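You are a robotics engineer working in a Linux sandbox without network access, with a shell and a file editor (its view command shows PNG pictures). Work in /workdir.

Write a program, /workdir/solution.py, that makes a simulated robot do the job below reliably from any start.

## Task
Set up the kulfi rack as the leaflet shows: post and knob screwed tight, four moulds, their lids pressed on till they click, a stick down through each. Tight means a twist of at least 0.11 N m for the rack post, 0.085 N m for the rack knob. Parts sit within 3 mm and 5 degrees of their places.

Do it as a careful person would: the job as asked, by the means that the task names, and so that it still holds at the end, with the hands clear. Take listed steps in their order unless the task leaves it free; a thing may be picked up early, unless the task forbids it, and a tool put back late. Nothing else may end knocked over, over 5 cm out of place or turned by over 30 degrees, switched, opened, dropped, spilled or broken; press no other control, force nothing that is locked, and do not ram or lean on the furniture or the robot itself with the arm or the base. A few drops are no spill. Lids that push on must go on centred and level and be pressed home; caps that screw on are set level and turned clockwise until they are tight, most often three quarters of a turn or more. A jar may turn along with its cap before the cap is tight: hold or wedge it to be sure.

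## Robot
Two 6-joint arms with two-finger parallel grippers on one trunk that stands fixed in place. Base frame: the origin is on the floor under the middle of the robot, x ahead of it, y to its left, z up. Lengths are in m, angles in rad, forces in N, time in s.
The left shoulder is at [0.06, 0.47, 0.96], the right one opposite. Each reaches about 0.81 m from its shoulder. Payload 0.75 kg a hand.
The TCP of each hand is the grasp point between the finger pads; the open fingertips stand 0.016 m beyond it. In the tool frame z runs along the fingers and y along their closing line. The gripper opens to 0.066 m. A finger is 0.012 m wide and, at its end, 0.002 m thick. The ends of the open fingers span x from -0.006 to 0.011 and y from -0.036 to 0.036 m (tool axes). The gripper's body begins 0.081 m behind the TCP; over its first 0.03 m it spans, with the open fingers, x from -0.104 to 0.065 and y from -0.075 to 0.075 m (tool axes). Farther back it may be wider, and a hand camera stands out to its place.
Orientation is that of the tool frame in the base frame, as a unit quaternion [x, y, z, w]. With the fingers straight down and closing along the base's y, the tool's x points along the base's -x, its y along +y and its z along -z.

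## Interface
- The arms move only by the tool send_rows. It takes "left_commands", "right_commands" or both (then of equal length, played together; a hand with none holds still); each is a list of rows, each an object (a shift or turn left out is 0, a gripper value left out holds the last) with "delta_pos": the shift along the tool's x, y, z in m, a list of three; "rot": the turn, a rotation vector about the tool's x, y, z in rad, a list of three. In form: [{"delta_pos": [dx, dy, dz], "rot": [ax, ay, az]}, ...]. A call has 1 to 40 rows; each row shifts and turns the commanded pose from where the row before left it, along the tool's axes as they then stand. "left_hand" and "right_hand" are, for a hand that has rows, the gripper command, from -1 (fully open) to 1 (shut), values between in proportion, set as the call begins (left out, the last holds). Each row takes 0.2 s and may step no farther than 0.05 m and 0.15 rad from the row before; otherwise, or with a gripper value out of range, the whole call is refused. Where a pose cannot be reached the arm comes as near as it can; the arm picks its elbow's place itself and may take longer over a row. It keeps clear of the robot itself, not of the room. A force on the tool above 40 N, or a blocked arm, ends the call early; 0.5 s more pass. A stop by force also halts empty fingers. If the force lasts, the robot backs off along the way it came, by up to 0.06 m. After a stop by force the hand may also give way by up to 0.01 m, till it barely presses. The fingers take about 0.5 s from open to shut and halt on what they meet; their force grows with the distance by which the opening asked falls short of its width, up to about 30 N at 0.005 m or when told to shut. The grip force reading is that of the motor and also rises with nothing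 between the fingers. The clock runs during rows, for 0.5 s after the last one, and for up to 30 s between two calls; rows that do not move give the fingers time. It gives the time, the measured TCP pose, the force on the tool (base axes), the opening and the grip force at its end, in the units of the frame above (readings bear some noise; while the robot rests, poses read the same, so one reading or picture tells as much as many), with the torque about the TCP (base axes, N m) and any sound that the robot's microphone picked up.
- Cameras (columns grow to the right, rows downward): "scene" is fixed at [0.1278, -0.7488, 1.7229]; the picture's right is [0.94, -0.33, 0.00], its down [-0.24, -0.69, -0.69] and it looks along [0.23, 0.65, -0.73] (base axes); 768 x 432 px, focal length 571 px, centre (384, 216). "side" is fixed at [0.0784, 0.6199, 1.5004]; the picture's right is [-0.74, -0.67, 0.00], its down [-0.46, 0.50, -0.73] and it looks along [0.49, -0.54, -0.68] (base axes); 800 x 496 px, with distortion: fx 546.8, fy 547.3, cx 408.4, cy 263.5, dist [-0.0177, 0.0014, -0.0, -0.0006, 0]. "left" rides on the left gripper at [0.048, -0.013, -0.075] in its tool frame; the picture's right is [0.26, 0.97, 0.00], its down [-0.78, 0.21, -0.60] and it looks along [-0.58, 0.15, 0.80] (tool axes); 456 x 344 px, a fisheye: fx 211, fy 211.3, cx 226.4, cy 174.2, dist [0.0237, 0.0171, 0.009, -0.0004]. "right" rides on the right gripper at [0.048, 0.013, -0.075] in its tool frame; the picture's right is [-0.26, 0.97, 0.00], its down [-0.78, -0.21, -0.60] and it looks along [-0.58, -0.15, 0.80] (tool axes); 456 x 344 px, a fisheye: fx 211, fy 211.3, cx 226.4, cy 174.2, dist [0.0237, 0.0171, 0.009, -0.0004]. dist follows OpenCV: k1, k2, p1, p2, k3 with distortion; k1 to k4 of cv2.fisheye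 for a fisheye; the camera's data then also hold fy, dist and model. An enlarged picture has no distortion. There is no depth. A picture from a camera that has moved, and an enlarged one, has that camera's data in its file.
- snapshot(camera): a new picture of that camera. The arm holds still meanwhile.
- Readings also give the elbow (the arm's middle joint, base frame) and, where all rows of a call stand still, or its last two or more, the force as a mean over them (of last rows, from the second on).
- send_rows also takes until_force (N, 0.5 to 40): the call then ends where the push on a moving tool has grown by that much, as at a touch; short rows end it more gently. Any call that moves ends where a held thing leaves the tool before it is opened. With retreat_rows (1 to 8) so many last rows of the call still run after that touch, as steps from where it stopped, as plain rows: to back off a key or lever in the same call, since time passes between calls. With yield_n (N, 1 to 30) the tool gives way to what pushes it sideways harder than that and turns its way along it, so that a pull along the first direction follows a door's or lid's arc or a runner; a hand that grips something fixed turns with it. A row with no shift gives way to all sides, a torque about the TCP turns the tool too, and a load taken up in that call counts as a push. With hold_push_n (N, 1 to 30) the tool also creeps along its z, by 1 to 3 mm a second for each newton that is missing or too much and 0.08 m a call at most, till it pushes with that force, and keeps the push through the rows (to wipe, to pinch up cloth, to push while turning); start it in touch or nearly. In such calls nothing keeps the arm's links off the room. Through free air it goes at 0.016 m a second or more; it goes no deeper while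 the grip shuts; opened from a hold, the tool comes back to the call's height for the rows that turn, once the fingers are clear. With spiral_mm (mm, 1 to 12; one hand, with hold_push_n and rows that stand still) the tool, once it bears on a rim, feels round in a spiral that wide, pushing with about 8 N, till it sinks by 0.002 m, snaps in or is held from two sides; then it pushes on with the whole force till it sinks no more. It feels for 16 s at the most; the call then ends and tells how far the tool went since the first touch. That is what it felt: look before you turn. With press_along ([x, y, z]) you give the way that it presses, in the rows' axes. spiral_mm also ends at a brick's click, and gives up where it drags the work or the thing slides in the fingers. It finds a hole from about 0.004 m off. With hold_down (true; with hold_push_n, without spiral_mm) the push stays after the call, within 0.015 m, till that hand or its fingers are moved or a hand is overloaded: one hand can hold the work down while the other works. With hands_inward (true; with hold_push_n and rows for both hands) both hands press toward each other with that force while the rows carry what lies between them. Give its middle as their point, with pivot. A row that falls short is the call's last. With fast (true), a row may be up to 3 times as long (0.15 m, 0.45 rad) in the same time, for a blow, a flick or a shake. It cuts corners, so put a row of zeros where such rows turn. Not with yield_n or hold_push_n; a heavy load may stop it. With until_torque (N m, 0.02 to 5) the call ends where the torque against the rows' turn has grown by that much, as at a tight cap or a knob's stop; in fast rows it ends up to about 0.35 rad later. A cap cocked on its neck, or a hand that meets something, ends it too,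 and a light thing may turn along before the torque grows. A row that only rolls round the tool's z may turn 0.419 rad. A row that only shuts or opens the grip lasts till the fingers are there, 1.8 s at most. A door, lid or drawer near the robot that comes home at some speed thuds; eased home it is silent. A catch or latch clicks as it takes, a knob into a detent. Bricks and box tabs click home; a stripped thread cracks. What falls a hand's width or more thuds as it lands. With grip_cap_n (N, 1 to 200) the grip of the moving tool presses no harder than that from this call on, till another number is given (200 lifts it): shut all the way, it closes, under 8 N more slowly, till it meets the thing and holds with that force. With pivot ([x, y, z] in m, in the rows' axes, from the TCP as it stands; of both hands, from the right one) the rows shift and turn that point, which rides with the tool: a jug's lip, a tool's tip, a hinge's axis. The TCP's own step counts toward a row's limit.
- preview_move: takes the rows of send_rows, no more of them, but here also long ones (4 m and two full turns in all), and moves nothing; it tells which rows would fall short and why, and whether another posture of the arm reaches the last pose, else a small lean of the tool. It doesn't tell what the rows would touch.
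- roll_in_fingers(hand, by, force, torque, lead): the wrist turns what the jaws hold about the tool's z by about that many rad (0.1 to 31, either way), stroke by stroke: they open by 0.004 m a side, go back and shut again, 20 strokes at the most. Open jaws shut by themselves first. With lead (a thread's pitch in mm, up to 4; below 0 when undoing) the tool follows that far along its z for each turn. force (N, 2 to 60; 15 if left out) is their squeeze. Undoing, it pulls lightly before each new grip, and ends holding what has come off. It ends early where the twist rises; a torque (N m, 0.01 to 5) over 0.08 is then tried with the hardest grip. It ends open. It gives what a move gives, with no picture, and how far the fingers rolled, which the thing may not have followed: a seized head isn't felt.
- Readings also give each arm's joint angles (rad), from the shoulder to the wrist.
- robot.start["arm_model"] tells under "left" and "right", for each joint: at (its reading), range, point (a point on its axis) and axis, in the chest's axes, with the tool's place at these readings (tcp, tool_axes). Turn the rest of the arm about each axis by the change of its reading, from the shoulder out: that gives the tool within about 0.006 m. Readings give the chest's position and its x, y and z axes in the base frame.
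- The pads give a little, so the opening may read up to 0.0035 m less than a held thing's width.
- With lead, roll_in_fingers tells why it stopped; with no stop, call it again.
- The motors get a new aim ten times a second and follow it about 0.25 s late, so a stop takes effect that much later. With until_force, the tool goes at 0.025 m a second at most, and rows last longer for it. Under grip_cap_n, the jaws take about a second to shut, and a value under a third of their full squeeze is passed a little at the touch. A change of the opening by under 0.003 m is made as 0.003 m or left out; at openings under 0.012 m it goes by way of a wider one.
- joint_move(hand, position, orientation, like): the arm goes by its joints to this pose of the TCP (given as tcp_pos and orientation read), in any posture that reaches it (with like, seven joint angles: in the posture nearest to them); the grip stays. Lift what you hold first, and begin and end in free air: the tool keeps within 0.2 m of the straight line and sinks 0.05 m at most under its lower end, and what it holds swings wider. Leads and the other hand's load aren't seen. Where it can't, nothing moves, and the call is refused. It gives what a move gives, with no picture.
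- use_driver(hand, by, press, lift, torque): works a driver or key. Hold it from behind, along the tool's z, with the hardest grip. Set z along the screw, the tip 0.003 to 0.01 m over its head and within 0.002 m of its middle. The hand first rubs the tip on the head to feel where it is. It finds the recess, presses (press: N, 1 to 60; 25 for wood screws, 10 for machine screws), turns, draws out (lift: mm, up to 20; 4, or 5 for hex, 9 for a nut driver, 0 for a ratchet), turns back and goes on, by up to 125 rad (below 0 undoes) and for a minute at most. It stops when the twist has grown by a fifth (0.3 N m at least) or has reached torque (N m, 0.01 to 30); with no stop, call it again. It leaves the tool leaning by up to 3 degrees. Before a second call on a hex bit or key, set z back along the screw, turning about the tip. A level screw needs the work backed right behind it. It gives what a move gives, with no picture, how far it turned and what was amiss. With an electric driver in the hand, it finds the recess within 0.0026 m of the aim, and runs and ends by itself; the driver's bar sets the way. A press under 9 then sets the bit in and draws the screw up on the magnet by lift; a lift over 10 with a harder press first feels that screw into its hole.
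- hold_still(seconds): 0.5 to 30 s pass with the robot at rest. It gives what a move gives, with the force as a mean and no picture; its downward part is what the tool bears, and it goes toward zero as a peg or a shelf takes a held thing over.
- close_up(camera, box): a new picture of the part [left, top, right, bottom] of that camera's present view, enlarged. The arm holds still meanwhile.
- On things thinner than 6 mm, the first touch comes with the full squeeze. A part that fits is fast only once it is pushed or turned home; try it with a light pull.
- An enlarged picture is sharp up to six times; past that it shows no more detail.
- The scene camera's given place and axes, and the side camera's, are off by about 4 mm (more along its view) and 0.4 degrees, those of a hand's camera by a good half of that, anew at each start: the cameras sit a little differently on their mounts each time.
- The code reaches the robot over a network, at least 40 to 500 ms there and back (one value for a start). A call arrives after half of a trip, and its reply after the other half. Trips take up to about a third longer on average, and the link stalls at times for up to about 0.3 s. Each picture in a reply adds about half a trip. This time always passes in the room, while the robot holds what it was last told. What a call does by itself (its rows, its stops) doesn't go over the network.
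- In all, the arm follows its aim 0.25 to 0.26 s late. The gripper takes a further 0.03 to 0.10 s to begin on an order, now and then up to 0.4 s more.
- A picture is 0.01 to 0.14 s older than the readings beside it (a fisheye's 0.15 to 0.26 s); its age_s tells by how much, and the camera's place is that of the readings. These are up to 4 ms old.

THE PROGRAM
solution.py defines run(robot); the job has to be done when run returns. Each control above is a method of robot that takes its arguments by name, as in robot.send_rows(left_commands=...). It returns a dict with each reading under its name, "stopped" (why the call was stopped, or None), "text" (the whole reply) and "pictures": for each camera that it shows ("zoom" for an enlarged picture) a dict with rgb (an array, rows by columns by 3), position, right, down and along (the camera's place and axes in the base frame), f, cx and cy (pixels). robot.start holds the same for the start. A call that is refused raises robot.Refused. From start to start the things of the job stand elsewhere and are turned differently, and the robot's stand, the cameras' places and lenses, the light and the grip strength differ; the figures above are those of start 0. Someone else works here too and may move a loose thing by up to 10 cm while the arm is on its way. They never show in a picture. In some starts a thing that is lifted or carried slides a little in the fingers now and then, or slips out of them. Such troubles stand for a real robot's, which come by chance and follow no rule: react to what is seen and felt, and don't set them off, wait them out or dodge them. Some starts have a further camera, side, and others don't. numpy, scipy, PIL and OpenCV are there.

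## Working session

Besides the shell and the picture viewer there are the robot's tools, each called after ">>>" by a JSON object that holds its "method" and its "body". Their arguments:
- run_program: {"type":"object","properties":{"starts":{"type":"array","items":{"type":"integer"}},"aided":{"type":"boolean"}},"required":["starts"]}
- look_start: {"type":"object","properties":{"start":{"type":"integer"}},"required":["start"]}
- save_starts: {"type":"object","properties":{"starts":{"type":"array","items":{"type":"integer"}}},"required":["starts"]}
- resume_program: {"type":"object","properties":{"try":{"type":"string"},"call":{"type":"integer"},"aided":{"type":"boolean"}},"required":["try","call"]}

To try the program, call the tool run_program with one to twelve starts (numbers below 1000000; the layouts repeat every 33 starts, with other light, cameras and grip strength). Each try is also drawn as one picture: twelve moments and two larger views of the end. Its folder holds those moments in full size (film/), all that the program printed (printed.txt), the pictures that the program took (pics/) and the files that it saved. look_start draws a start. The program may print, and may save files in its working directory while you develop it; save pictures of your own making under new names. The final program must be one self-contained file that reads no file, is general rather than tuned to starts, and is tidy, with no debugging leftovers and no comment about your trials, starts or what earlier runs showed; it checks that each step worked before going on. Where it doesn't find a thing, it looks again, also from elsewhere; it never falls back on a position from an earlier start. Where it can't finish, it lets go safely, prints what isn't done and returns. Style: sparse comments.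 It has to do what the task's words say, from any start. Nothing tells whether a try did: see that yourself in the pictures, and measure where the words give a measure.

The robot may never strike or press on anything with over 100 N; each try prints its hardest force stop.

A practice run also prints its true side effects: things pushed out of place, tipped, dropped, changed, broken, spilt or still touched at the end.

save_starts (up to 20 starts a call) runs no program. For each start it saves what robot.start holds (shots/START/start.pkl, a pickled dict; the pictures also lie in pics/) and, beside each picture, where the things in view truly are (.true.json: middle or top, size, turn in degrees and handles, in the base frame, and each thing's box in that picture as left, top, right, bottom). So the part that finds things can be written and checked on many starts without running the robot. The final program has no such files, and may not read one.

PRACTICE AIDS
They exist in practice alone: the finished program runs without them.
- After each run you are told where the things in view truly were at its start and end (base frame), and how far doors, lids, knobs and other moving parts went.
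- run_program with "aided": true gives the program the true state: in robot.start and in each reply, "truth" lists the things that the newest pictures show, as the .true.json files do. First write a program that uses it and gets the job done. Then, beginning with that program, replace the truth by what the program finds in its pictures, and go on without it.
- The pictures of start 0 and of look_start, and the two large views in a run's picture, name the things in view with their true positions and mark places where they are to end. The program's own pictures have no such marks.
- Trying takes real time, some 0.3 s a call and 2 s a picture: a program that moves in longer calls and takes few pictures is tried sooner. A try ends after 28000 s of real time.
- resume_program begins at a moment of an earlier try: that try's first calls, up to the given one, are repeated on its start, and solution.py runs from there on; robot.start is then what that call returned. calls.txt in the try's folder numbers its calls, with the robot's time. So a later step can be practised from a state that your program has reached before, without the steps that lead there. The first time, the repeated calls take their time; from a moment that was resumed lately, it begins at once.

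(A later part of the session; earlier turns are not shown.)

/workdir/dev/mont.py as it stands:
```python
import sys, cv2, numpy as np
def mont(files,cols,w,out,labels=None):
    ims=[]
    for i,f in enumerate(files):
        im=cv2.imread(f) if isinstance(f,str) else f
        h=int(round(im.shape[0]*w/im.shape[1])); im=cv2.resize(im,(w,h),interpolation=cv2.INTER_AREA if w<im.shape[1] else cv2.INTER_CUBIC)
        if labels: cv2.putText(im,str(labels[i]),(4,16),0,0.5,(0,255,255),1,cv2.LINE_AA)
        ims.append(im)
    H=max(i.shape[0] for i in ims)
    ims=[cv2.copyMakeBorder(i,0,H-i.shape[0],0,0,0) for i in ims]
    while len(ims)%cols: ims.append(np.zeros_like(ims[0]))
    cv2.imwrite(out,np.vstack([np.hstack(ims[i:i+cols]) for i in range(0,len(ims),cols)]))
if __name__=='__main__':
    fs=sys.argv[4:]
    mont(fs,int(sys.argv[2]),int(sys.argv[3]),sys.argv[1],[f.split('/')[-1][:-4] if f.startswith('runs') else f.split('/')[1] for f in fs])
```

```bash
cd /workdir; cat dev/mdl.py dev/arm.py
```

```text
def turned(stuff, *steps):
    """A lathed part from (z0, z1, r0[, r1]) in millimetres."""
    return [Cone(stuff, *np.array(step) / 1000) for step in steps]


BOARD_TOP = .742
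PLATE = .0967
HOLES = [(i * .038, j * .038) for i in (-1, 1) for j in (-1, 1)]
RACK = ([box(STEEL, (-.072, .072), (-.072, .072), (PLATE - .0025, PLATE), holes=HOLES, bore=.0214),
         box(STEEL, (-.072, .072), (-.072, .072), (0, .005)), Cone(STEEL, PLATE, .105, .0025)]
        + [Cone(STEEL, .005, PLATE - .0025, .003, at=(i * .0665, j * .0665)) for i in (-1, 1) for j in (-1, 1)])
POST = turned(STEEL, (0, 70.5, 6.5), (70.5, 73.5, 10, 11), (73.5, 98, 11), (98, 100, 11, 10), (100, 109, 2.6))
KNOB = turned(BLACK, (0, 14, 9.2), (14, 25, 18), (25, 28.5, 18, 11), (28.5, 30, 11, 3))
MOULD = turned(STEEL, (-83, 0, 8.1, 20.8), (0, 2.7, 26), (2.7, 14, 22.1))
LID = turned(PINK, (0, 10, 25), (10, 13.8, 24.6), (13.8, 22, 7.2))
STICK = turned(WOOD, (0, 135, 2.5))
BOARD = [box(GREEN, (-.18, .18), (-.43, .43), (-.012, 0))]
BLOCKS = [box(WOOD, (-.131, -.099), (.184, .216), (0, .03)), box(WOOD, (.095, .125), (-.3025, -.1625), (0, .04))]
CRADLES = [box(WOOD, (u - .0045, u + .0045), (v - w, v + w), (0, h))
           for v in .15 + .075 * np.arange(4) for u, w, h in ((-.003, .019, .026), (.0455, .024, .019))]
TABLE = [box(WOOD, (-.2, .42), (-.85, .47), (-.04, -.012))]
BACKDROP = [Hull(OTHER, [(x, y, z) for x, z in ((.222, -.012), (.365, .255), (.42, .255), (.42, -.012)) for y in (-.13, .5)]),
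            Cone(OTHER, -.012, .21, .135, at=(.335, -.53)), box(OTHER, (.42, .5), (-1, 1), (-.1, 1))]
STAND = [box(BLACK, (-.25, .172), (-.61, .61), (.78, .833))]


def loft(sections, side=1, out=0):
    """A black solid through the sections (z, x0, x1, y0, y1), in millimetres."""
    return Hull(BLACK, [(x / 1000, side * (y + out) / 1000, z / 1000) for z, x0, x1, *ys in sections for x in (x0, x1) for y in ys])


@lru_cache(None)
def jaws(millimetres):
    return [loft(sections, side, millimetres / 2) for sections in (TIPS, KNUCKLES) for side in (-1, 1)]


def fingers(opening):
    return jaws(round(opening * 4000) / 4)


TIPS = (16.03, -1.35, 8.43, .06, 2.11), (-20, -14.12, 15.81, 3.54, 17.57)
KNUCKLES = (-19, -15, 17, 3, 19), (-40, -23, 27, 5, 27), (-56, -29, 29, 6, 28), (-80, -29, 29, 6, 28)
PALM = [((-75, -22, 18, -75, 75), (-108, -33, 28, -75, 75)), ((-85, -38, 15, -22, 22), (-140, -38, 25, -22, 22)),
        ((-93, -112, -62, -23, 23), (-135, -112, -30, -23, 23)), ((-72, 45, 67, 2, 24), (-100, 25, 67, 2, 24)),
        ((-135, -40, 40, -40, 40), (-230, -40, 40, -40, 40))]
LINK = turned(BLACK, (0, 300, 35))
# ---------------------------------------------------------------- arms

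UPPER_ARM, FOREARM, HAND = .3059, .3, .1997
WRIST_TO_TOOL = np.array([[0., 0, 1], [0, 1, 0], [-1, 0, 0]])
WIDEST = .066


def pointing(heading, tilt, roll=0.):
    """Tool axes: fingers down, tipped forward toward the heading, rolled about themselves (degrees)."""
    heading, tilt, roll = np.radians([heading, tilt, roll])
    return about(2, heading) @ about(1, -tilt) @ np.diag([-1., 1, -1]) @ about(2, roll)


def about(axis, a):
    c, s = np.cos(a), np.sin(a)
    return np.array([[1, 0, 0], [0, c, -s], [0, s, c]] if axis == 0 else
                    [[c, 0, s], [0, 1, 0], [-s, 0, c]] if axis == 1 else [[c, -s, 0], [s, c, 0], [0, 0, 1]])


def beyond(value, limit, scale):
    return (np.maximum(value - limit, 0) / scale) ** 2


class Arm:
    """One arm with its camera. Poses are true ones; the readings are corrected by a Kalman filter."""

    # joint offsets, sag of four joints, camera mount, shift against the board, and what is left near the present pose
    SPREAD = np.r_[.02, .02, .02, .05, .04, .05, .002, .003, .01, .01, [.003] * 3, [.004] * 3,
                   [.003] * 3, [.0008] * 3, [.002] * 3]
    BACKLASH = np.array([.002, .015, .005, .002, .004, .003])

    def __init__(self, robot, name):
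        self.robot, self.name = robot, name
        model, chest = robot.start['arm_model'][name], np.array(robot.start['chest position'])
        self.shoulder = chest + model['point'][1]
        tool = Pose(chest + model['tcp'], Rotation.from_matrix(np.array(model['tool_axes']).T).as_matrix())
        self.mount = tool.inv @ View(robot.start['pictures'][name]).read
        self.palm = [loft(sections, np.sign(self.mount.p[1])) for sections in PALM]
        self.state, self.cov = np.zeros(len(self.SPREAD)), np.diag(self.SPREAD ** 2)
        self.read = self.aim = tool
        self.slack, self.side = np.array([0, -.02, -.005, 0, 0, 0]), np.zeros(6)
        self.part = self.hold = None
        self.note(robot.start)

    def joints(self, pose):
        """Joint angles for a pose (the arm taken as straight where it is out of reach), and the wrist's distance."""
        d = pose.p - HAND * pose.z - self.shoulder
        far, heading = np.linalg.norm(d), np.arctan2(d[1], d[0])
        bend = np.arccos(np.clip((far ** 2 - UPPER_ARM ** 2 - FOREARM ** 2) / (2 * UPPER_ARM * FOREARM), -1, 1))
        lean = np.arctan2(np.hypot(d[0], d[1]), d[2]) - np.arctan2(FOREARM * np.sin(bend), UPPER_ARM + FOREARM * np.cos(bend))
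        M = (about(2, heading) @ about(1, lean + bend - np.pi / 2)).T @ pose.R @ WRIST_TO_TOOL.T
        return np.array([heading, lean, bend, np.arctan2(M[1, 0], -M[2, 0]), np.arccos(np.clip(M[0, 0], -1, 1)),
                         np.arctan2(M[0, 1], M[0, 2])]), far

    def chain(self, q):
        """The tool's pose, and a point on and the direction of each joint's axis."""
        R, p, points, axes = np.eye(3), self.shoulder, [], []
        for a, axis, length in zip(q - [0, np.pi / 2, 0, 0, 0, 0], (2, 1, 1, 0, 1, 0), (0, UPPER_ARM, 0, FOREARM, 0, HAND)):
            points.append(p)
            axes.append(R[:, axis])
            R = R @ about(axis, a)
            p = p + length * R[:, 0]
        return Pose(p, R @ WRIST_TO_TOOL), np.array(points), np.array(axes)

    def strain(self, pose):
        """What a pose costs for being near the arm's limits; infinite beyond them."""
        q, far = self.joints(pose)
        near = np.array([far, -far, q[1], abs(q[3]), -q[4], q[4], abs(q[5])])
        if (near > [.597, -.2, 1.36, 2.7, -.25, 2.05, 2.85]).any():
            return np.inf
        return beyond(near, [.55, -.3, 1.15, 1.5, -.6, 1.8, 1.6], [.025, .08, .15, 1.2, .3, .25, 1.2]).sum()

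    def bodies(self, pose, opening):
        """Fingertips, the rest of the hand, and the forearm."""
        elbow, wrist = self.chain(self.joints(pose)[0])[1][3:5]
        return [Body('tips', fingers(opening)[:2], pose, False), Body('hand', fingers(opening)[2:] + self.palm, pose, False),
                Body('forearm', LINK, Pose(elbow, swing(Z, wrist - elbow)), False)]

    def loads(self, q):
        tool, points, axes = self.chain(q)
        weights = [(.8, (points[1] + points[2]) / 2), (.7, (points[2] + 2 * points[4]) / 3), (.75, tool @ [-.02, 0, -.1])]
        moments = np.array([9.81 * sum(m * (c - points[j]) for m, c in weights[min(j - 1, 2):]) for j in range(1, 5)])
        return moments[:, 0] * axes[1:5, 1] - moments[:, 1] * axes[1:5, 0]

    def corrected(self, read, state):
        q = self.joints(read)[0]
        true = self.chain(q + state[:6] + np.r_[0, state[6:10] * self.loads(q), 0])[0]
        return (true @ (self.chain(q)[0].inv @ read)).shifted(state[16:19]).twisted(state[19:])

    def eye(self, state):
        return self.mount.twisted(state[10:16])

    @property
    def pose(self):
        return self.corrected(self.read, self.state)

    def as_read(self, pose):
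        read = pose
        for _ in range(4):
            read = read.twisted(self.corrected(read, self.state).twist_to(pose))
        return read

    def camera(self):
        """The camera's pose, and how it hangs on the filter's state."""
        states = self.state + np.eye(len(self.state) + 1, len(self.state), -1) * 1e-5
        at = [self.corrected(self.read, s) @ self.eye(s) for s in states]
        return at[0], np.array([at[0].twist_to(other) for other in at[1:]]).T / 1e-5

    def learn(self, H, change, cov):
        """Takes over a picture's estimate: H @ state has changed by so much and now has this covariance."""
        before = H @ self.cov @ H.T
        gain = self.cov @ H.T @ np.linalg.inv(before)
        self.state = self.state + gain @ change
        self.cov = self.cov - gain @ (before - cov) @ gain.T

    def take(self, read):
        moved = self.read.twist_to(read)
        way = np.linalg.norm(moved[:3]) / .15 + np.linalg.norm(moved[3:]) / .8
        kept = np.r_[np.ones(19), np.full(6, np.exp(-way))]
        self.state, self.read = self.state * kept, read
        self.cov = self.cov * np.outer(kept, kept) + np.diag((1 - kept ** 2) * self.SPREAD ** 2)
        self.cov[16:18, 16:18] += np.eye(2) * .0003 ** 2

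    def note(self, reply):
        self.reply, n = reply, self.name
        self.take(Pose(reply[n + '_tcp_pos'], Rotation.from_quat(reply[n + '_orientation']).as_matrix()))
        self.opening, self.squeeze, self.force = reply[n + '_opening'], reply[n + '_grasp_force'], np.array(reply[n + '_force'])
        return reply

    def jacobian(self, pose):
        """The tool's twist for each joint's turn, and a damped inverse."""
        tool, points, axes = self.chain(self.joints(pose)[0])
        J, w = np.c_[np.cross(axes, tool.p - points), axes].T, np.repeat([1, .04], 3)
        return J, np.linalg.solve(J.T * w @ J + 4e-5 * np.eye(6), J.T * w)

    def send(self, aims, opening=None, **options):
        """Commands one row for each aim."""
        if opening is not None:
            options[self.name + '_hand'] = float(np.clip(1 - 2 * opening / WIDEST, -1, 1))
        rows = []
        for aim in aims:
            t = self.aim.twist_to(aim)
            n = int(max(np.linalg.norm(t[:3]) / .048, np.linalg.norm(t[3:]) / .145)) + 1
            rows += [{'delta_pos': (t[:3] / n @ self.aim.toward(aim, i / n).R).tolist(),
                      'rot': (t[3:] / n @ self.aim.R).tolist()} for i in range(n)]
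            self.aim = aim
        for i in range(0, len(rows), 40):
            reply = self.note(self.robot.send_rows(**{self.name + '_commands': rows[i:i + 40]}, **options))
            if reply['stopped']:
                break
        trace(self, 'send', len(rows), options)
        return reply

    def sync(self):
        """Makes the commanded pose known again."""
        self.aim, self.side = self.read.twisted(self.jacobian(self.read)[0] @ self.slack), np.zeros(6)
        self.note(self.robot.joint_move(hand=self.name, position=self.aim.p.tolist(), like=self.reply[self.name + '_joint angles'],
                                        orientation=Rotation.from_matrix(self.aim.R).as_quat().tolist()))
        trace(self, 'sync')

    def follow(self, reads, still=1, free=True, **options):
        """Goes through poses as read, leading each joint by its friction."""
        start, aims = self.read, []
        for before, way in zip([start] + reads, reads):
            J, back = self.jacobian(way)
            step = back @ before.twist_to(way)
            self.side = np.clip(self.side + np.sign(step) * np.maximum(abs(step) - .15 * self.BACKLASH, 0) / .0015, -1, 1)
            aims.append(way.twisted(J @ (self.slack + self.side * self.BACKLASH)))
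        reply = self.send(aims + aims[-1:] * still, **options)
        miss = back @ self.read.twist_to(reads[-1])
        friction(self, back, free, start)
        if free:
            moving = (miss * self.side > 0) | (abs(back @ start.twist_to(self.read)) > .003)
            self.slack += np.clip(.7 * miss * moving, -.008, .008)
        return reply

    def move(self, *poses, step=.02, turn=.1, **options):
        """Goes in straight lines."""
        reads = [self.read]
        for goal in map(self.as_read, poses):
            at, t = reads[-1], reads[-1].twist_to(goal)
            n = int(max(np.linalg.norm(t[:3]) / step, np.linalg.norm(t[3:]) / turn)) + 1
            reads += [at.twisted(t * (i + 1) / n) for i in range(n)]
        return self.follow(reads[1:], **options)

    def sweep(self, *corners):
        """Joint angles along straight lines between the corners, about a row apart."""
        path = []
        for a, b in zip(corners, corners[1:]):
            n = int(np.max(abs(b - a) / [.055, .06, .09, .11, .1, .13])) + 1
            path += list(np.linspace(a, b, n + 1)[1:])
        return path

    def settle(self, pose, point=(0, 0, 0), within=.0006, height=.002, angle=.015, tries=8):
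        """Goes to a pose till the given point of the tool is there."""
        for _ in range(tries):
            self.move(pose, step=.004)
            miss = pose @ point - self.pose @ point
            if np.hypot(*miss[:2]) < within and abs(miss[2]) < height and np.linalg.norm(self.pose.twist_to(pose)[3:]) < angle:
                return True
        return False

    def grip(self, opening, **options):
        return self.send([self.aim] * 4, opening=opening, **options)

    def picture(self, box=None):
        reply = self.robot.close_up(camera=self.name, box=box) if box else self.robot.snapshot(camera=self.name)
        pic = reply['pictures']['zoom' if box else self.name]
        view = View(pic)
        self.take(view.read @ self.mount.inv)
        record(self, pic, box, reply)
        return view
```

```bash
cd /workdir; cat dev/plan.py dev/devlog.py dev/e5.py; cat dev/dbg.py
```

```text
# ---------------------------------------------------------------- planning

class Trouble(Exception):
    pass


def grasp(height, heading, tilt, depth=.008, forward=.0025):
    """The tool's pose in a round part's frame when the pads close on its axis at this height."""
    R = pointing(heading, tilt)
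    return Pose(Z * height - R @ [forward, 0, depth], R)


class Room:
    """What a hand has to keep clear of; the fingertips may come close to the things in floor."""

    def __init__(self, bodies, floor):
        self.all, self.floor = Obstacles(bodies), Obstacles([b for b in bodies if b in floor])
        self.rest = Obstacles([b for b in bodies if b not in floor])

    def gap(self, arm, pose, opening, least=.002):
        tips, *hand = arm.bodies(pose, opening)
        gap = self.all.gap(hand, .014, least)
        if gap > least:
            gap = min(self.rest.gap([tips], gap, least), self.floor.gap([tips], .006) + .0085)
        return gap

    def best(self, arm, poses, opening, lifts=(0, .02, .05), extra=lambda pose: 0, limit=np.inf):
        """The cheapest of the poses, counting the way down to it, and its cost."""
        strains = [max(arm.strain(pose.shifted(Z * h)) for h in (lifts[0], lifts[-1])) + extra(pose) for pose in poses]
        found = None
        for i in np.argsort(strains):
            cost = strains[i]
            for h in lifts:
                if cost < limit:
                    gap = self.gap(arm, poses[i].shifted(Z * h), opening)
                    cost = max(cost, strains[i] + beyond(-gap, -.014, .005) if gap > .003 else np.inf)
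            if cost < limit:
                found, limit = poses[i], cost
        return found, limit if found else np.inf


def route(arm, goal, bodies, opening):
    """Joint angles on a free way to the goal."""
    obstacles, ends = Obstacles(bodies), (arm.pose, goal)
    first, last = (arm.joints(pose)[0] for pose in ends)

    def gap(pose, least=-1):
        load = [arm.part.at(pose @ arm.hold)] if arm.part else []
        return obstacles.gap(arm.bodies(pose, opening) + load, .025, least)

    spare = [gap(pose) - .003 for pose in ends]
    lift, fold = np.eye(6)[1], np.array([0, -1, 1.2, 0, 0, 0])
    ways = [(first - a * lift, last - b * lift) for a, b in ((0, 0), (.08, .08), (0, .16), (.16, 0), (.16, .16), (.28, .28), (.42, .42))]
    ways += [(first - a * lift, first - a * lift + b * fold, last - a * lift + b * fold, last - a * lift)
             for a in (.1, .25, .4) for b in (.3, .6)]
    for way in ways:
        path = arm.sweep(first, *way, last)
        for q in path:
            pose = arm.chain(q)[0]
            need = min(.02, *(s + .15 * np.linalg.norm(pose.p - end.p) for s, end in zip(spare, ends)))
            if gap(pose, need) < need:
                break
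        else:
            return path
    raise Trouble('no free way')
import pickle
LOG=open('log.txt','w'); REC=[]
def fmt(x):
    if isinstance(x,Pose): return f'<{np.round(x.p,4).tolist()} z{np.round(x.z,3).tolist()}>'
    if isinstance(x,np.ndarray): return str(np.round(x,4).tolist())
    if isinstance(x,float): return f'{x:.4g}'
    return str(x)
def log(*a): print(*[fmt(x) for x in a],file=LOG,flush=True)
def trace(A,what,*a):
    r=A.reply; e=A.aim.twist_to(A.read)
    extra=[l for l in r['text'].split('\n') if not l.startswith(('left_','right_','chest','time_s','left joints','right joints'))]
    log(round(r['time_s']),A.name[0],what,*[x for x in a if x],(A.pose.p*1000).round(1),'lag',(e[:3]*1000).round(),'F',A.force.round(),'Tz',r[A.name+'_wrist_torque'][2],'op',round(A.opening*1e4)/10,round(A.squeeze),extra or '')
def record(A,pic,box,reply,cam=None):
    REC.append(dict(pic=pic,cam=cam or A.name,zoom=box,arm=A.name,op=A.opening,hand=(A.pose.p,A.pose.R),eye=(A.camera()[0].p,A.camera()[0].R),truth=reply.get('truth')))
    log('pic',len(REC)-1,cam or A.name,box)
def watch(A,cam,P,size):
    c=A.robot.start['pictures'][cam]; d=np.asarray(P)-c['position']; z=d@c['along']
    u=c['cx']+c['f']*(d@c['right'])/z; v=c['cy']+c['f']*(d@c['down'])/z; h=c['f']*size/z; H,W=c['rgb'].shape[:2]
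    box=[int(max(0,u-h)),int(max(0,v-h)),int(min(W,u+h)),int(min(H,v+h))]
    r=A.robot.close_up(camera=cam,box=box); record(A,r['pictures']['zoom'],box,r,cam)
def run(robot):
    L,R=Arm(robot,'left'),Arm(robot,'right'); L.sync(); R.sync()
    try: main(robot,L,R)
    finally: pickle.dump(dict(rec=REC,start=robot.start,fr=FR),open('rec.pkl','wb'))
def trueworld(T):
    B=[t for t in T if t['name']=='green parts board'][0]['centre']; B=Pose([B[0],B[1],.742])
    W=[Body('board',BOARD,B),Body('table',TABLE,B,False),Body('blocks',BLOCKS,B),Body('cradles',CRADLES,B,False),Body('backdrop',BACKDROP,B,False),Body('stand',STAND,Pose(),False)]
    for t in T:
        c=np.array(t['centre']); n=t['name']
        if n=='kulfi rack': W.append(Body('rack',RACK,Pose([c[0],c[1],.742],rot(Z*np.radians(t['yaw']+90)))))
        if n=='rack post': W.append(Body('post',POST,Pose(c-.0545*Z)))
        if n=='rack knob': W.append(Body('knob',KNOB,Pose(c-.015*Z)))
        if n=='bamboo stick': W.append(Body('stick',STICK,Pose(c-.0675*Z)))
        if n=='kulfi mould': W.append(Body('mould',MOULD,Pose(c+[.0355,0,0],swing(Z,X)) if t['tilt']>45 else Pose(c+.0355*Z)))
        if n=='mould lid':
            R=rot(Y*np.radians(t['tilt'])); W.append(Body('lid',LID,Pose(c-.011*R[:,2],R)))
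    return W
def named(W,n): return [b for b in W if b.name==n]
def sight(A,W,free={},riders=(),views=None):
    views=views or [A.picture()]; pose,H=A.camera(); cam=Body('cam',[],pose)
    hand=Body('hand',fingers(A.opening),A.pose)
    f=Fit(views,cam,W+[hand],{cam:np.linalg.cholesky(H@A.cov@H.T),**free},[b for b in W if b.traced and b not in riders],[hand,*riders])
    t=pose.twist_to(cam.pose); A.learn(H,t,f.covariance(cam)); REC[-1]['eye']=(cam.pose.p,cam.pose.R)
    log('sight',(t[:3]*1000).round(1),np.degrees(t[3:]).round(2),len(f.weight),f.weight.mean(),*[(b.name,fmt(b.pose),f.seen(b)[0],round(f.seen(b)[1],2)) for b in free])
    return f
def zoom(A,P,size):
    v=View(A.robot.start['pictures'][A.name]); Q=A.camera()[0].inv@P; u=v.px(Q); h=v.f[0]*size/np.linalg.norm(Q)
    return A.picture([int(max(0,u[0]-h)),int(max(0,u[1]-h)),int(min(456,u[0]+h)),int(min(344,u[1]+h))])

def calibrate(A,view=None):
    view=view or A.picture(); pose=A.eye(A.state); cam=Body('cam',[],pose); H=np.eye(len(A.state))[10:16]
    tips=Body('tips',fingers(A.opening)[:2],Pose()); rest=Body('rest',fingers(A.opening)[2:],Pose())
    f=Fit([view],cam,[tips,rest],{cam:np.linalg.cholesky(H@A.cov@H.T)},[tips])
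    A.learn(H,pose.twist_to(cam.pose),f.covariance(cam)); log('mount',A.state[10:16]*1000,f.seen(tips),np.sqrt(np.diag(A.cov))[10:16]*1000)
    return view
def over(A,T,z=.97,**k):
    A.move(Pose([*A.pose.p[:2],max(A.pose.p[2],z)],A.pose.R),Pose([*T.p[:2],max(T.p[2],z)],T.R),T,**{'still':2,**k})
def lie(s=.003,a=.02): return np.diag([s,s,.0002,.002,.002,a])
def loose(s=.003,a=.03): return np.diag([s,s,s,a,a,a])

def tru(name):
    log('TRUE',[(t['centre'],t['yaw'],t['tilt']) for t in REC[-1]['truth'] if name in t['name']])

FR=[]
def friction(A,back,free,start):
    q=A.joints(A.read)[0]; FR.append(dict(arm=A.name,q=q,load=A.loads(q),lag=back@A.read.twist_to(A.aim),side=A.side.copy(),free=free,moved=back@start.twist_to(A.read),slack=A.slack.copy()))
def go(A,goal,W,other,opening=None):
    op=max(opening or 0,A.opening)
    path=route(A,goal,[b for b in W if b is not A.part]+other.bodies(other.pose,other.opening),op)
    off=[A.joints(A.read)[0]-A.joints(A.pose)[0],A.joints(A.as_read(goal))[0]-path[-1]]
    A.follow([A.chain(q+off[0]+(off[1]-off[0])*(i+1)/len(path))[0] for i,q in enumerate(path)],still=2,opening=opening)
    log('  go miss',(A.pose.twist_to(goal)*1000).round(),'q',path[-1].round(2))
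def room(W,other,skip,floor): return Room([b for b in W if b not in skip]+other.bodies(other.pose,other.opening),[b for b in W if b.name in floor])
def home(A): 
    s=np.sign(A.shoulder[1]); return Pose([.3,s*.42,1.02],pointing(-s*10,10))
HEAD=range(0,360,15)
import time
def main(robot,L,R):
    W=trueworld(robot.start['truth']); B=W[0].pose
    post=named(W,'post')[0]; rack=named(W,'rack')[0]; knob=named(W,'knob')[0]
    go(R,Pose([B.p[0]-.1,B.p[1]-.2,.95],pointing(30,10)),W,L); sight(R,W,views=[calibrate(R)])
    go(L,Pose([B.p[0]-.13,B.p[1]+.27,.95],pointing(-30,10)),W,R); sight(L,W,views=[calibrate(L)])
    go(R,home(R),W,L)
    def held(A,s=.002,a=.03):
        b=A.part; b.pose=A.pose@A.hold; sight(A,W,riders=[b]); b.pose=A.pose@A.hold; sight(A,W,{b:loose(s,a)}); A.hold=A.pose.inv@b.pose; log('hold',A.hold)
    def feed(part,h,op,top,depth):
        t0=time.process_time(); T=Pose(rack.pose@[0,0,top]); ra=room(W,R,[part],['board','table']); rb=room(W,R,[part],['rack','post']); opts=[]
        for tilt in range(0,65,10):
            a,ca=ra.best(L,[part.pose@grasp(h,k,tilt,depth) for k in HEAD],op); b,cb=rb.best(L,[T@grasp(h,k,tilt,depth) for k in HEAD],op,(0,.03))
            opts.append((ca+cb+tilt/50,tilt,a,b))
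        c,tilt,G,P=min(opts,key=lambda o:o[0]); log('plan',[round(o[0],1) for o in opts],time.process_time()-t0,G,P)
        go(L,G.shifted(Z*.05),W,R,op); sight(L,W,{part:lie(.002,.001)}); L.settle(G.shifted(Z*.02),within=.001); sight(L,W)
        L.settle(G); L.grip(0); L.part,L.hold=part,L.pose.inv@part.pose
        L.move(G.shifted(Z*.05),step=.004,still=2); held(L)
        def at(h,turn=0):
            Rr=about(2,np.radians(turn))@P.R; Rr=swing(Rr@L.hold.z,Z)@Rr; return Pose(rack.pose@[0,0,top+h]-Rr@L.hold.p,Rr)
        go(L,at(.04,15),W,R); held(L); L.settle(at(.02,15),L.hold.p,.001); held(L); L.settle(at(.012,15),L.hold.p)
        def foot(): log('foot',((L.pose@L.hold.p-rack.pose@[0,0,top])*1000).round(1))
        foot(); L.move(at(.005,15),step=.001,free=False); foot(); L.move(at(-.002,15),step=.001,free=False); foot()
        L.move(*[at(-.002,k) for k in (10,5,0,-5,-10,-15)],step=.003,turn=.04,free=False); foot()
        L.grip(op); L.part=None; part.pose=Pose(rack.pose@[0,0,top+.004]); L.move(L.pose.shifted(Z*.04-L.pose.z*.02),step=.005); L.picture(); tru('rack')
        go(L,home(L),W,R)
    def screw(part,h,op,depth):
        head=np.degrees(np.arctan2(*(rack.pose.p-R.shoulder)[1::-1]))
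        G=lambda:part.pose@grasp(h,head-np.degrees(rotvec(part.pose.R)[2]),0,depth,0)
        go(R,G().shifted(Z*.04),W,L,op); sight(R,W,{rack:lie(.003,.05),part:loose(.003,.01)}); R.settle(G().shifted(Z*.02)); sight(R,W,{part:loose(.001,.01)}); R.settle(G())
        for k in range(3):
            r=R.note(robot.roll_in_fingers(hand='right',by=12.,lead=1.,force=15,torque=.15)); trace(R,'roll'); R.picture(); tru('rack')
        R.sync(); R.grip(op); R.move(R.pose.shifted(Z*.04),step=.005); part.pose=part.pose.shifted(-Z*.004); sight(R,W,{rack:lie(.004,.15),part:loose(.004,.01)}); go(R,home(R),W,L)
    feed(post,.087,.04,PLATE,.003); screw(post,.086,.036,.003)
    feed(knob,.02,.054,PLATE+.1,.008); screw(knob,.02,.05,.007)
import sys,pickle,json,glob; sys.path.insert(0,'/workdir/dev')
exec(open('/workdir/dev/vis.py').read()); exec(open('/workdir/dev/mdl.py').read())
from mont import mont
np.set_printoptions(suppress=True,linewidth=200)
def things(start):
    th={}
    for f in glob.glob(f'/workdir/shots/{start%33}/pics/*.true.json'):
        for t in json.load(open(f))['things']: th[(t['name'],tuple(t['centre']))]=t
    return list(th.values())
def world(start):
    T=things(start); B=[t for t in T if t['name']=='green parts board'][0]['centre']; B=Pose([B[0],B[1],.742])
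    W=[Body('board',BOARD,B),Body('table',TABLE,B,False),Body('blocks',BLOCKS,B)]
    for t in T:
        c=np.array(t['centre']); n=t['name']
        if n=='kulfi rack': W.append(Body('rack',RACK,Pose([c[0],c[1],.742])))
        if n=='rack post': W.append(Body('post',POST,Pose([c[0],c[1],.742])))
        if n=='rack knob': W.append(Body('knob',KNOB,Pose([c[0],c[1],.742])))
        if n=='bamboo stick': W.append(Body('stick',STICK,Pose([c[0],c[1],.742])))
        if n=='kulfi mould': W.append(Body('mould',MOULD,Pose(c+[.0355,0,0],swing(Z,X))))
        if n=='mould lid':
            R=rot(Y*np.radians(t['tilt'])); W.append(Body('lid',LID,Pose(c-.011*R[:,2],R)))
    return W
def mount(start,name):
    m=start['arm_model'][name]; T=Pose(np.array(m['tcp'])+start['chest position'],Rotation.from_matrix(np.array(m['tool_axes']).T).as_matrix())
    return T.inv@View(start['pictures'][name]).read
def draw(fit,k=2,vi=0):
    v=fit.views[vi]; o=fit.outlines[vi]; n0=sum(len(x.P) for x in fit.outlines[:vi])
    im=cv2.resize(np.clip(v.rgb,0,255).astype(np.uint8)[...,::-1],None,fx=k,fy=k,interpolation=cv2.INTER_CUBIC)
    for u,w in zip((o.uv+.5)*k-.5,fit.weight[n0:]): cv2.circle(im,(int(u[0]*16),int(u[1]*16)),14,(255,0,0) if w>.5 else (0,0,255),-1,cv2.LINE_AA,4)
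    return im

def show(run,idx,cols=4,w=456,out='/tmp/a.png'):
    R=pickle.load(open(f'/workdir/runs/{run}/rec.pkl','rb'))['rec']; idx=[i for i in idx if i<len(R)]
    mont([R[i]['pic']['rgb'][...,::-1].copy() for i in idx],cols,w,out,idx)
if __name__=='__main__' and len(sys.argv)>2: show(sys.argv[1],eval(sys.argv[2]),*map(int,sys.argv[3:]))
```

```bash
cd /workdir; ls runs; ls runs/012_start12; cat runs/012_start12/log.txt | cut -c1-260 | tail -90; cat shots/0/pics/000_scene.true.json | head -c 3500
```

```text
003_start0
004_start0
005_start0
006_start0
006_start12
006_start5
007_start25
008_start0
009_start0
010_start0
011_start0
012_start12
calls.txt
film
film.png
log.txt
pics
printed.txt
rec.pkl
solution.py
pic 13 right None
TRUE [([0.469, -0.122, 0.896], 58.0, 0), ([0.28, 0.262, 0.757], 83.0, 0), ([0.469, -0.122, 0.794], -91.0, 0)]
174 r roll [467.8, -122.7, 939.0] lag [-0.0, -4.0, 1.0] F [7.0, 6.0, 3.0] Tz 0.02 op 21 15 ['fingers rolled: 0.227', 'strokes: 3', 'stopped: the arm has no room for the strokes']
pic 14 right None
TRUE [([0.469, -0.122, 0.896], 46.0, 0), ([0.28, 0.262, 0.757], 83.0, 0), ([0.469, -0.122, 0.794], -91.0, 0)]
200 r roll [468.0, -123.4, 939.6] lag [-0.0, -5.0, 1.0] F [0.0, -0.0, 0.0] Tz 0.09 op 21 16 ['fingers rolled: 0.279', 'strokes: 3', 'stopped: the arm has no room for the strokes']
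pic 15 right None
TRUE [([0.469, -0.122, 0.896], 32.0, 0), ([0.28, 0.262, 0.757], 83.0, 0), ([0.469, -0.122, 0.794], -91.0, 0)]
202 r sync [468.0, -123.3, 939.8] lag [-3.0, -0.0, -14.0] F [-14.0, -11.0, -6.0] Tz 0.04 op 20.6 31 
203 r send 4 {'right_hand': -0.09090909090909083} [469.2, -122.9, 939.7] lag [-1.0, 0.0, -14.0] F [9.0, 7.0, 3.0] Tz -0.03 op 35.7 0 
206 r send 10 [468.8, -122.6, 978.4] lag [-1.0, -0.0, -9.0] F [-13.0, -11.0, -4.0] Tz -0.01 op 35.7 0 
pic 16 right None
sight [-0.4, 0.1, -0.7] [0.06, 0.19, -0.11] 784 0.6913 ('rack', '<[0.4695, -0.1216, 0.7414] z[-0.002, 0.001, 1.0]>', 399, np.float64(0.62)) ('post', '<[0.4693, -0.1213, 0.8411] z[0.004, -0.001, 1.0]>', 75, np.float64(0.67))
213 r send 25 [298.8, -420.3, 1025.7] lag [0.0, 0.0, -5.0] F [8.0, 3.0, 4.0] Tz -0.07 op 35.7 0 
  go miss [1.0, 0.0, -6.0, -6.0, 17.0, 2.0] q [0.21, -0.29, 1.98, -0.01, 1.27, 0.04]
plan [np.float64(inf), np.float64(inf), np.float64(inf), np.float64(inf), np.float64(inf), np.float64(3.9), np.float64(4.2)] 0.04402 <[0.2832, 0.2652, 0.7691] z[-0.542, -0.542, -0.643]> <[0.4668, -0.1174, 0.9652] z[0.383, -0.663, -0.643]>
219 l send 26 {'left_hand': -0.6363636363636362} [286.0, 264.4, 822.8] lag [-2.0, 2.0, -1.0] F [-7.0, 3.0, 4.0] Tz -0.16 op 53.6 0 
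  go miss [-3.0, 1.0, -4.0, 5.0, 7.0, -1.0] q [-0.28, 0.66, 1.93, -0.8, 1.21, 2.62]
pic 17 left None
sight [1.1, -0.3, -0.0] [-0.09, -0.19, 0.15] 323 0.6177 ('knob', '<[0.2786, 0.2604, 0.7422] z[-0.0, -0.0, 1.0]>', 75, np.float64(0.64))
223 l send 10 [286.7, 264.7, 789.8] lag [-0.0, 1.0, -0.0] F [-2.0, 0.0, 4.0] Tz -0.15 op 53.6 0 
224 l send 2 [282.7, 265.1, 789.0] lag [2.0, 0.0, -1.0] F [1.0, -1.0, 3.0] Tz 0.13 op 53.6 0 
pic 18 left None
sight [0.5, 0.3, 0.3] [-0.01, -0.08, 0.03] 213 0.4578
227 l send 7 [282.5, 265.1, 769.3] lag [-3.0, 1.0, -0.0] F [-5.0, 2.0, 5.0] Tz -0.06 op 53.6 0 
229 l send 2 [283.3, 264.9, 768.4] lag [-2.0, 1.0, -1.0] F [-7.0, 4.0, 6.0] Tz -0.01 op 53.6 0 
230 l send 4 {'left_hand': 1.0} [283.6, 264.8, 768.2] lag [-2.0, 1.0, -1.0] F [-2.0, 2.0, 7.0] Tz -0.1 op 34.3 32 
234 l send 15 [282.3, 264.9, 817.2] lag [-2.0, 1.0, -11.0] F [8.0, -3.0, -8.0] Tz 0.14 op 34.3 32 
pic 19 left None
sight [0.1, 0.8, 0.5] [0.03, 0.01, 0.02] 253 0.6348
pic 20 left None
sight [0.1, 0.2, 0.1] [0.02, 0.0, -0.02] 298 0.6257 ('knob', '<[0.2793, 0.2603, 0.7911] z[-0.015, -0.017, 1.0]>', 42, np.float64(0.59))
hold <[0.0167, 0.0001, 0.0219] z[-0.78, -0.003, -0.626]>
243 l send 29 [463.2, -116.0, 1001.7] lag [1.0, 1.0, -9.0] F [-4.0, 8.0, 1.0] Tz 0.05 op 34.3 32 
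  go miss [1.0, -1.0, 3.0, -12.0, -8.0, 3.0] q [-1.02, 1.02, 0.53, 0.27, 0.74, -0.35]
pic 21 left None
sight [0.7, 0.3, -0.1] [-0.02, 0.09, -0.31] 455 0.7086
pic 22 left None
sight [0.4, -0.1, -0.2] [-0.02, 0.02, -0.04] 534 0.6883 ('knob', '<[0.4643, -0.1174, 0.9768] z[0.023, -0.016, 1.0]>', 70, np.float64(0.59))
hold <[0.0182, -0.0008, 0.0167] z[-0.788, 0.004, -0.616]>
246 l send 6 [468.5, -119.3, 981.1] lag [2.0, 1.0, -7.0] F [0.0, 0.0, 3.0] Tz 0.09 op 34.3 32 
pic 23 left None
sight [0.1, 0.3, 0.1] [-0.01, -0.04, -0.03] 515 0.6873
pic 24 left None
sight [0.0, 0.1, -0.1] [-0.0, -0.01, -0.01] 594 0.687 ('knob', '<[0.4695, -0.1204, 0.9559] z[0.013, -0.014, 1.0]>', 74, np.float64(0.66))
hold <[0.0183, -0.0008, 0.017] z[-0.796, 0.007, -0.605]>
249 l send 3 [468.3, -120.4, 976.8] lag [3.0, -0.0, -26.0] F [12.0, -19.0, 4.0] Tz 0.08 op 34.3 32 
250 l send 2 [467.9, -119.5, 976.8] lag [3.0, -1.0, -24.0] F [14.0, -20.0, 4.0] Tz 0.07 op 34.3 32 
foot [0.2, -0.5, 13.8]
253 l send 10 [467.9, -119.5, 976.8] lag [3.0, -0.0, -16.0] F [3.0, -5.0, 2.0] Tz -0.07 op 34.3 32 
foot [0.2, -0.6, 13.9]
258 l send 17 [468.0, -120.3, 976.8] lag [3.0, -1.0, -9.0] F [9.0, -16.0, 9.0] Tz 0.11 op 34.3 32 
foot [0.7, -1.7, 13.9]
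263 l send 22 [468.0, -120.1, 976.7] lag [-1.0, -2.0, 9.0] F [-14.0, 14.0, 6.0] Tz 0.18 op 34.3 32 
foot [-0.8, -1.6, 13.7]
266 l send 4 {'left_hand': -0.6363636363636362} [468.2, -120.0, 976.6] lag [-1.0, -2.0, 9.0] F [3.0, -4.0, 2.0] Tz -0.16 op 54.2 0 ['heard: thud, thud']
269 l send 12 [464.2, -104.8, 1010.1] lag [2.0, -4.0, -45.0] F [0.0, -2.0, -6.0] Tz 0.13 op 54.2 0 
pic 25 left None
TRUE [([0.469, -0.122, 0.896], 17.0, 0), ([0.525, -0.569, 0.745], -17.0, 180), ([0.469, -0.122, 0.794], -91.0, 0)]
276 l send 26 [296.0, 419.6, 1020.5] lag [3.0, -3.0, -5.0] F [9.0, -3.0, 2.0] Tz -0.02 op 54.2 0 
  go miss [4.0, 0.0, -0.0, 4.0, 18.0, -1.0] q [-0.21, -0.29, 1.98, 0.01, 1.27, -0.04]
282 r send 25 {'right_hand': -0.5151515151515151} [468.5, -120.6, 1004.5] lag [0.0, -1.0, -8.0] F [-16.0, -15.0, -7.0] Tz 0.03 op 49.7 0 
  go miss [0.0, -1.0, 5.0, 5.0, -5.0, -2.0] q [0.71, 0.93, 0.43, 0.0, 1.79, 0.0]
pic 26 right None
sight [-0.6, -0.8, -0.4] [0.12, -0.02, -0.21] 890 0.6505 ('rack', '<[0.4685, -0.122, 0.7414] z[-0.002, 0.002, 1.0]>', 307, np.float64(0.62)) ('knob', '<[0.4673, -0.1219, 0.9413] z[-0.0, -0.0, 1.0]>', 69, np.float64(0.1))
285 r send 6 [467.7, -120.9, 981.7] lag [1.0, -0.0, -26.0] F [19.0, 17.0, 5.0] Tz -0.05 op 49.7 0 
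286 r send 3 [467.5, -122.0, 986.3] lag [1.0, -0.0, -29.0] F [-1.0, -2.0, -6.0] Tz 0.02 op 49.7 0 
pic 27 right None
sight [0.1, -0.2, 0.1] [0.0, -0.09, 0.01] 843 0.6388 ('knob', '<[0.4676, -0.1219, 0.942] z[-0.001, 0.0, 1.0]>', 82, np.float64(0.16))
289 r send 6 [468.3, -121.4, 969.8] lag [1.0, -1.0, -25.0] F [18.0, 15.0, 5.0] Tz -0.02 op 49.7 0 
290 r send 2 [467.8, -121.1, 968.8] lag [1.0, -1.0, -26.0] F [10.0, 9.0, -1.0] Tz 0.03 op 49.7 0 
292 r send 2 [467.4, -121.3, 969.5] lag [0.0, -0.0, -26.0] F [19.0, 16.0, 4.0] Tz -0.05 op 49.7 0 
293 r send 2 [466.7, -121.6, 969.7] lag [-0.0, 0.0, -26.0] F [4.0, 3.0, -3.0] Tz 0.04 op 49.7 0 
294 r send 2 [467.1, -121.6, 970.0] lag [-1.0, -0.0, -21.0] F [9.0, 8.0, 2.0] Tz 0 op 49.7 0 
299 r roll [467.8, -121.6, 971.3] lag [-1.0, -0.0, -20.0] F [-3.0, -3.0, -3.0] Tz 0.01 op 0 16 ['fingers rolled: 0.0', 'strokes: 0', 'stopped: the jaws are shut, and hold nothing']
pic 28 right None
TRUE [([0.469, -0.122, 0.896], 17.0, 0), ([0.525, -0.569, 0.745], -17.0, 180), ([0.469, -0.122, 0.794], -91.0, 0)]
302 r roll [467.8, -121.9, 971.8] lag [-1.0, -0.0, -19.0] F [-1.0, -0.0, -3.0] Tz 0.01 op 0 16 ['fingers rolled: 0.0', 'strokes: 0', 'stopped: the jaws are shut, and hold nothing']
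pic 29 right None
TRUE [([0.469, -0.122, 0.896], 17.0, 0), ([0.525, -0.569, 0.745], -17.0, 180), ([0.469, -0.122, 0.794], -91.0, 0)]
305 r roll [467.9, -121.9, 972.3] lag [-0.0, -0.0, -19.0] F [1.0, 1.0, -3.0] Tz 0.01 op 0 15 ['fingers rolled: 0.0', 'strokes: 0', 'stopped: the jaws are shut, and hold nothing']
pic 30 right None
TRUE [([0.469, -0.122, 0.896], 17.0, 0), ([0.525, -0.569, 0.745], -17.0, 180), ([0.469, -0.122, 0.794], -91.0, 0)]
306 r sync [468.1, -121.8, 972.0] lag [-0.0, 1.0, -21.0] F [13.0, 11.0, 3.0] Tz -0.02 op 0 16 
308 r send 4 {'right_hand': -0.5151515151515151} [467.9, -122.5, 970.2] lag [-0.0, -0.0, -23.0] F [4.0, 4.0, -2.0] Tz 0.01 op 50 0 
311 r send 10 [467.6, -123.0, 1015.4] lag [-0.0, -0.0, -9.0] F [-6.0, -6.0, -4.0] Tz -0.06 op 50 0 
pic 31 right None
sight [-0.2, -0.0, -0.3] [0.05, 0.02, -0.08] 895 0.6451 ('rack', '<[0.4684, -0.122, 0.7413] z[-0.002, 0.002, 1.0]>', 301, np.float64(0.62)) ('knob', '<[0.4687, -0.1205, 0.9376] z[-0.001, 0.0, 1.0]>', 59, np.float64(0.13))
318 r send 24 [297.6, -418.6, 1025.1] lag [-0.0, 2.0, -5.0] F [7.0, 3.0, 5.0] Tz 0 op 50 0 
  go miss [2.0, -1.0, -5.0, -5.0, 26.0, 0.0] q [0.21, -0.29, 1.98, -0.01, 1.27, 0.04]
{"time_s": 0.0, "things": [{"name": "kulfi mould", "centre": [0.486, 0.13, 0.775], "size": [0.052, 0.052, 0.097], "yaw": -90.0, "tilt": 90, "foot_top_z": [0.749, 0.801], "box": [381, 187, 424, 210]}, {"name": "bamboo stick", "centre": [0.579, -0.2, 0.809], "size": [0.005, 0.005, 0.135], "yaw": -90.0, "tilt": 0, "foot_top_z": [0.742, 0.877], "box": [503, 268, 513, 300]}, {"name": "kulfi mould", "centre": [0.486, 0.205, 0.775], "size": [0.052, 0.052, 0.097], "yaw": -90.0, "tilt": 90, "foot_top_z": [0.749, 0.801], "box": [370, 167, 412, 189]}, {"name": "bamboo stick", "centre": [0.579, -0.235, 0.809], "size":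 [0.005, 0.005, 0.135], "yaw": -90.0, "tilt": 0, "foot_top_z": [0.742, 0.877], "box": [511, 282, 522, 314]}, {"name": "kulfi mould", "centre": [0.486, 0.28, 0.775], "size": [0.052, 0.052, 0.097], "yaw": -90.0, "tilt": 90, "foot_top_z": [0.749, 0.801], "box": [361, 149, 401, 169]}, {"name": "bamboo stick", "centre": [0.579, -0.27, 0.809], "size": [0.005, 0.005, 0.135], "yaw": -90.0, "tilt": 0, "foot_top_z": [0.742, 0.877], "box": [520, 297, 532, 328]}, {"name": "kulfi mould", "centre": [0.486, 0.355, 0.775], "size": [0.052, 0.052, 0.097], "yaw": -90.0, "tilt": 90, "foot_top_z": [0.749, 0.801], "box": [352, 131, 391, 151]}, {"name": "bamboo stick", "centre": [0.579, -0.305, 0.809], "size": [0.005, 0.005, 0.135], "yaw": -90.0, "tilt": 0, "foot_top_z": [0.742, 0.877], "box": [529, 312, 542, 343]}, {"name": "rack post", "centre": [0.354, 0.18, 0.796], "size": [0.022, 0.022, 0.109], "yaw": -90.0, "tilt": 0, "foot_top_z": [0.742, 0.851], "box": [334, 176, 345, 204]}, {"name": "rack knob", "centre": [0.32, 0.293, 0.757], "size": [0.036, 0.036, 0.03], "yaw": 126.0, "tilt": 0, "foot_top_z": [0.742, 0.772], "box": [307, 171, 322, 186]}, {"name": "mould lid", "centre": [0.36, -0.067, 0.753], "size": [0.05, 0.05, 0.022], "yaw": -95.0, "tilt": 0, "foot_top_z": [0.742, 0.764], "box": [366, 276, 391, 299]}, {"name": "mould lid", "centre": [0.525, -0.241, 0.753], "size": [0.05, 0.05, 0.022], "yaw": 152.0, "tilt": 0, "foot_top_z": [0.742, 0.764], "box": [474, 319, 500, 345]}, {"name": "mould lid", "centre": [0.57, -0.376, 0.753], "size": [0.05, 0.05, 0.022], "yaw": -75.0, "tilt": 0, "foot_top_z": [0.742, 0.764], "box": [528, 371, 557, 399]}, {"name": "mould lid", "centre": [0.656, -0.266, 0.751], "size": [0.05, 0.05, 0.022], "yaw": -172.0, "tilt": 26, "foot_top_z": [0.729, 0.773], "box":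 [539, 312, 564, 336]}, {"name": "kulfi rack", "centre": [0.519, -0.02, 0.794], "size": [0.144, 0.144, 0.105], "yaw": -90.0, "tilt": 0, "foot_top_z": [0.742, 0.847], "box": [397, 194, 488, 287]}, {"name": "green parts board", "centre": [0.469, -0.02, 0.756], "size": [0.86, 0.36, 0.052], "yaw": -90.0, "tilt": 0, "foot_top_z": [0.73, 0.782], "box": [293, 129, 601, 432]}]}
```

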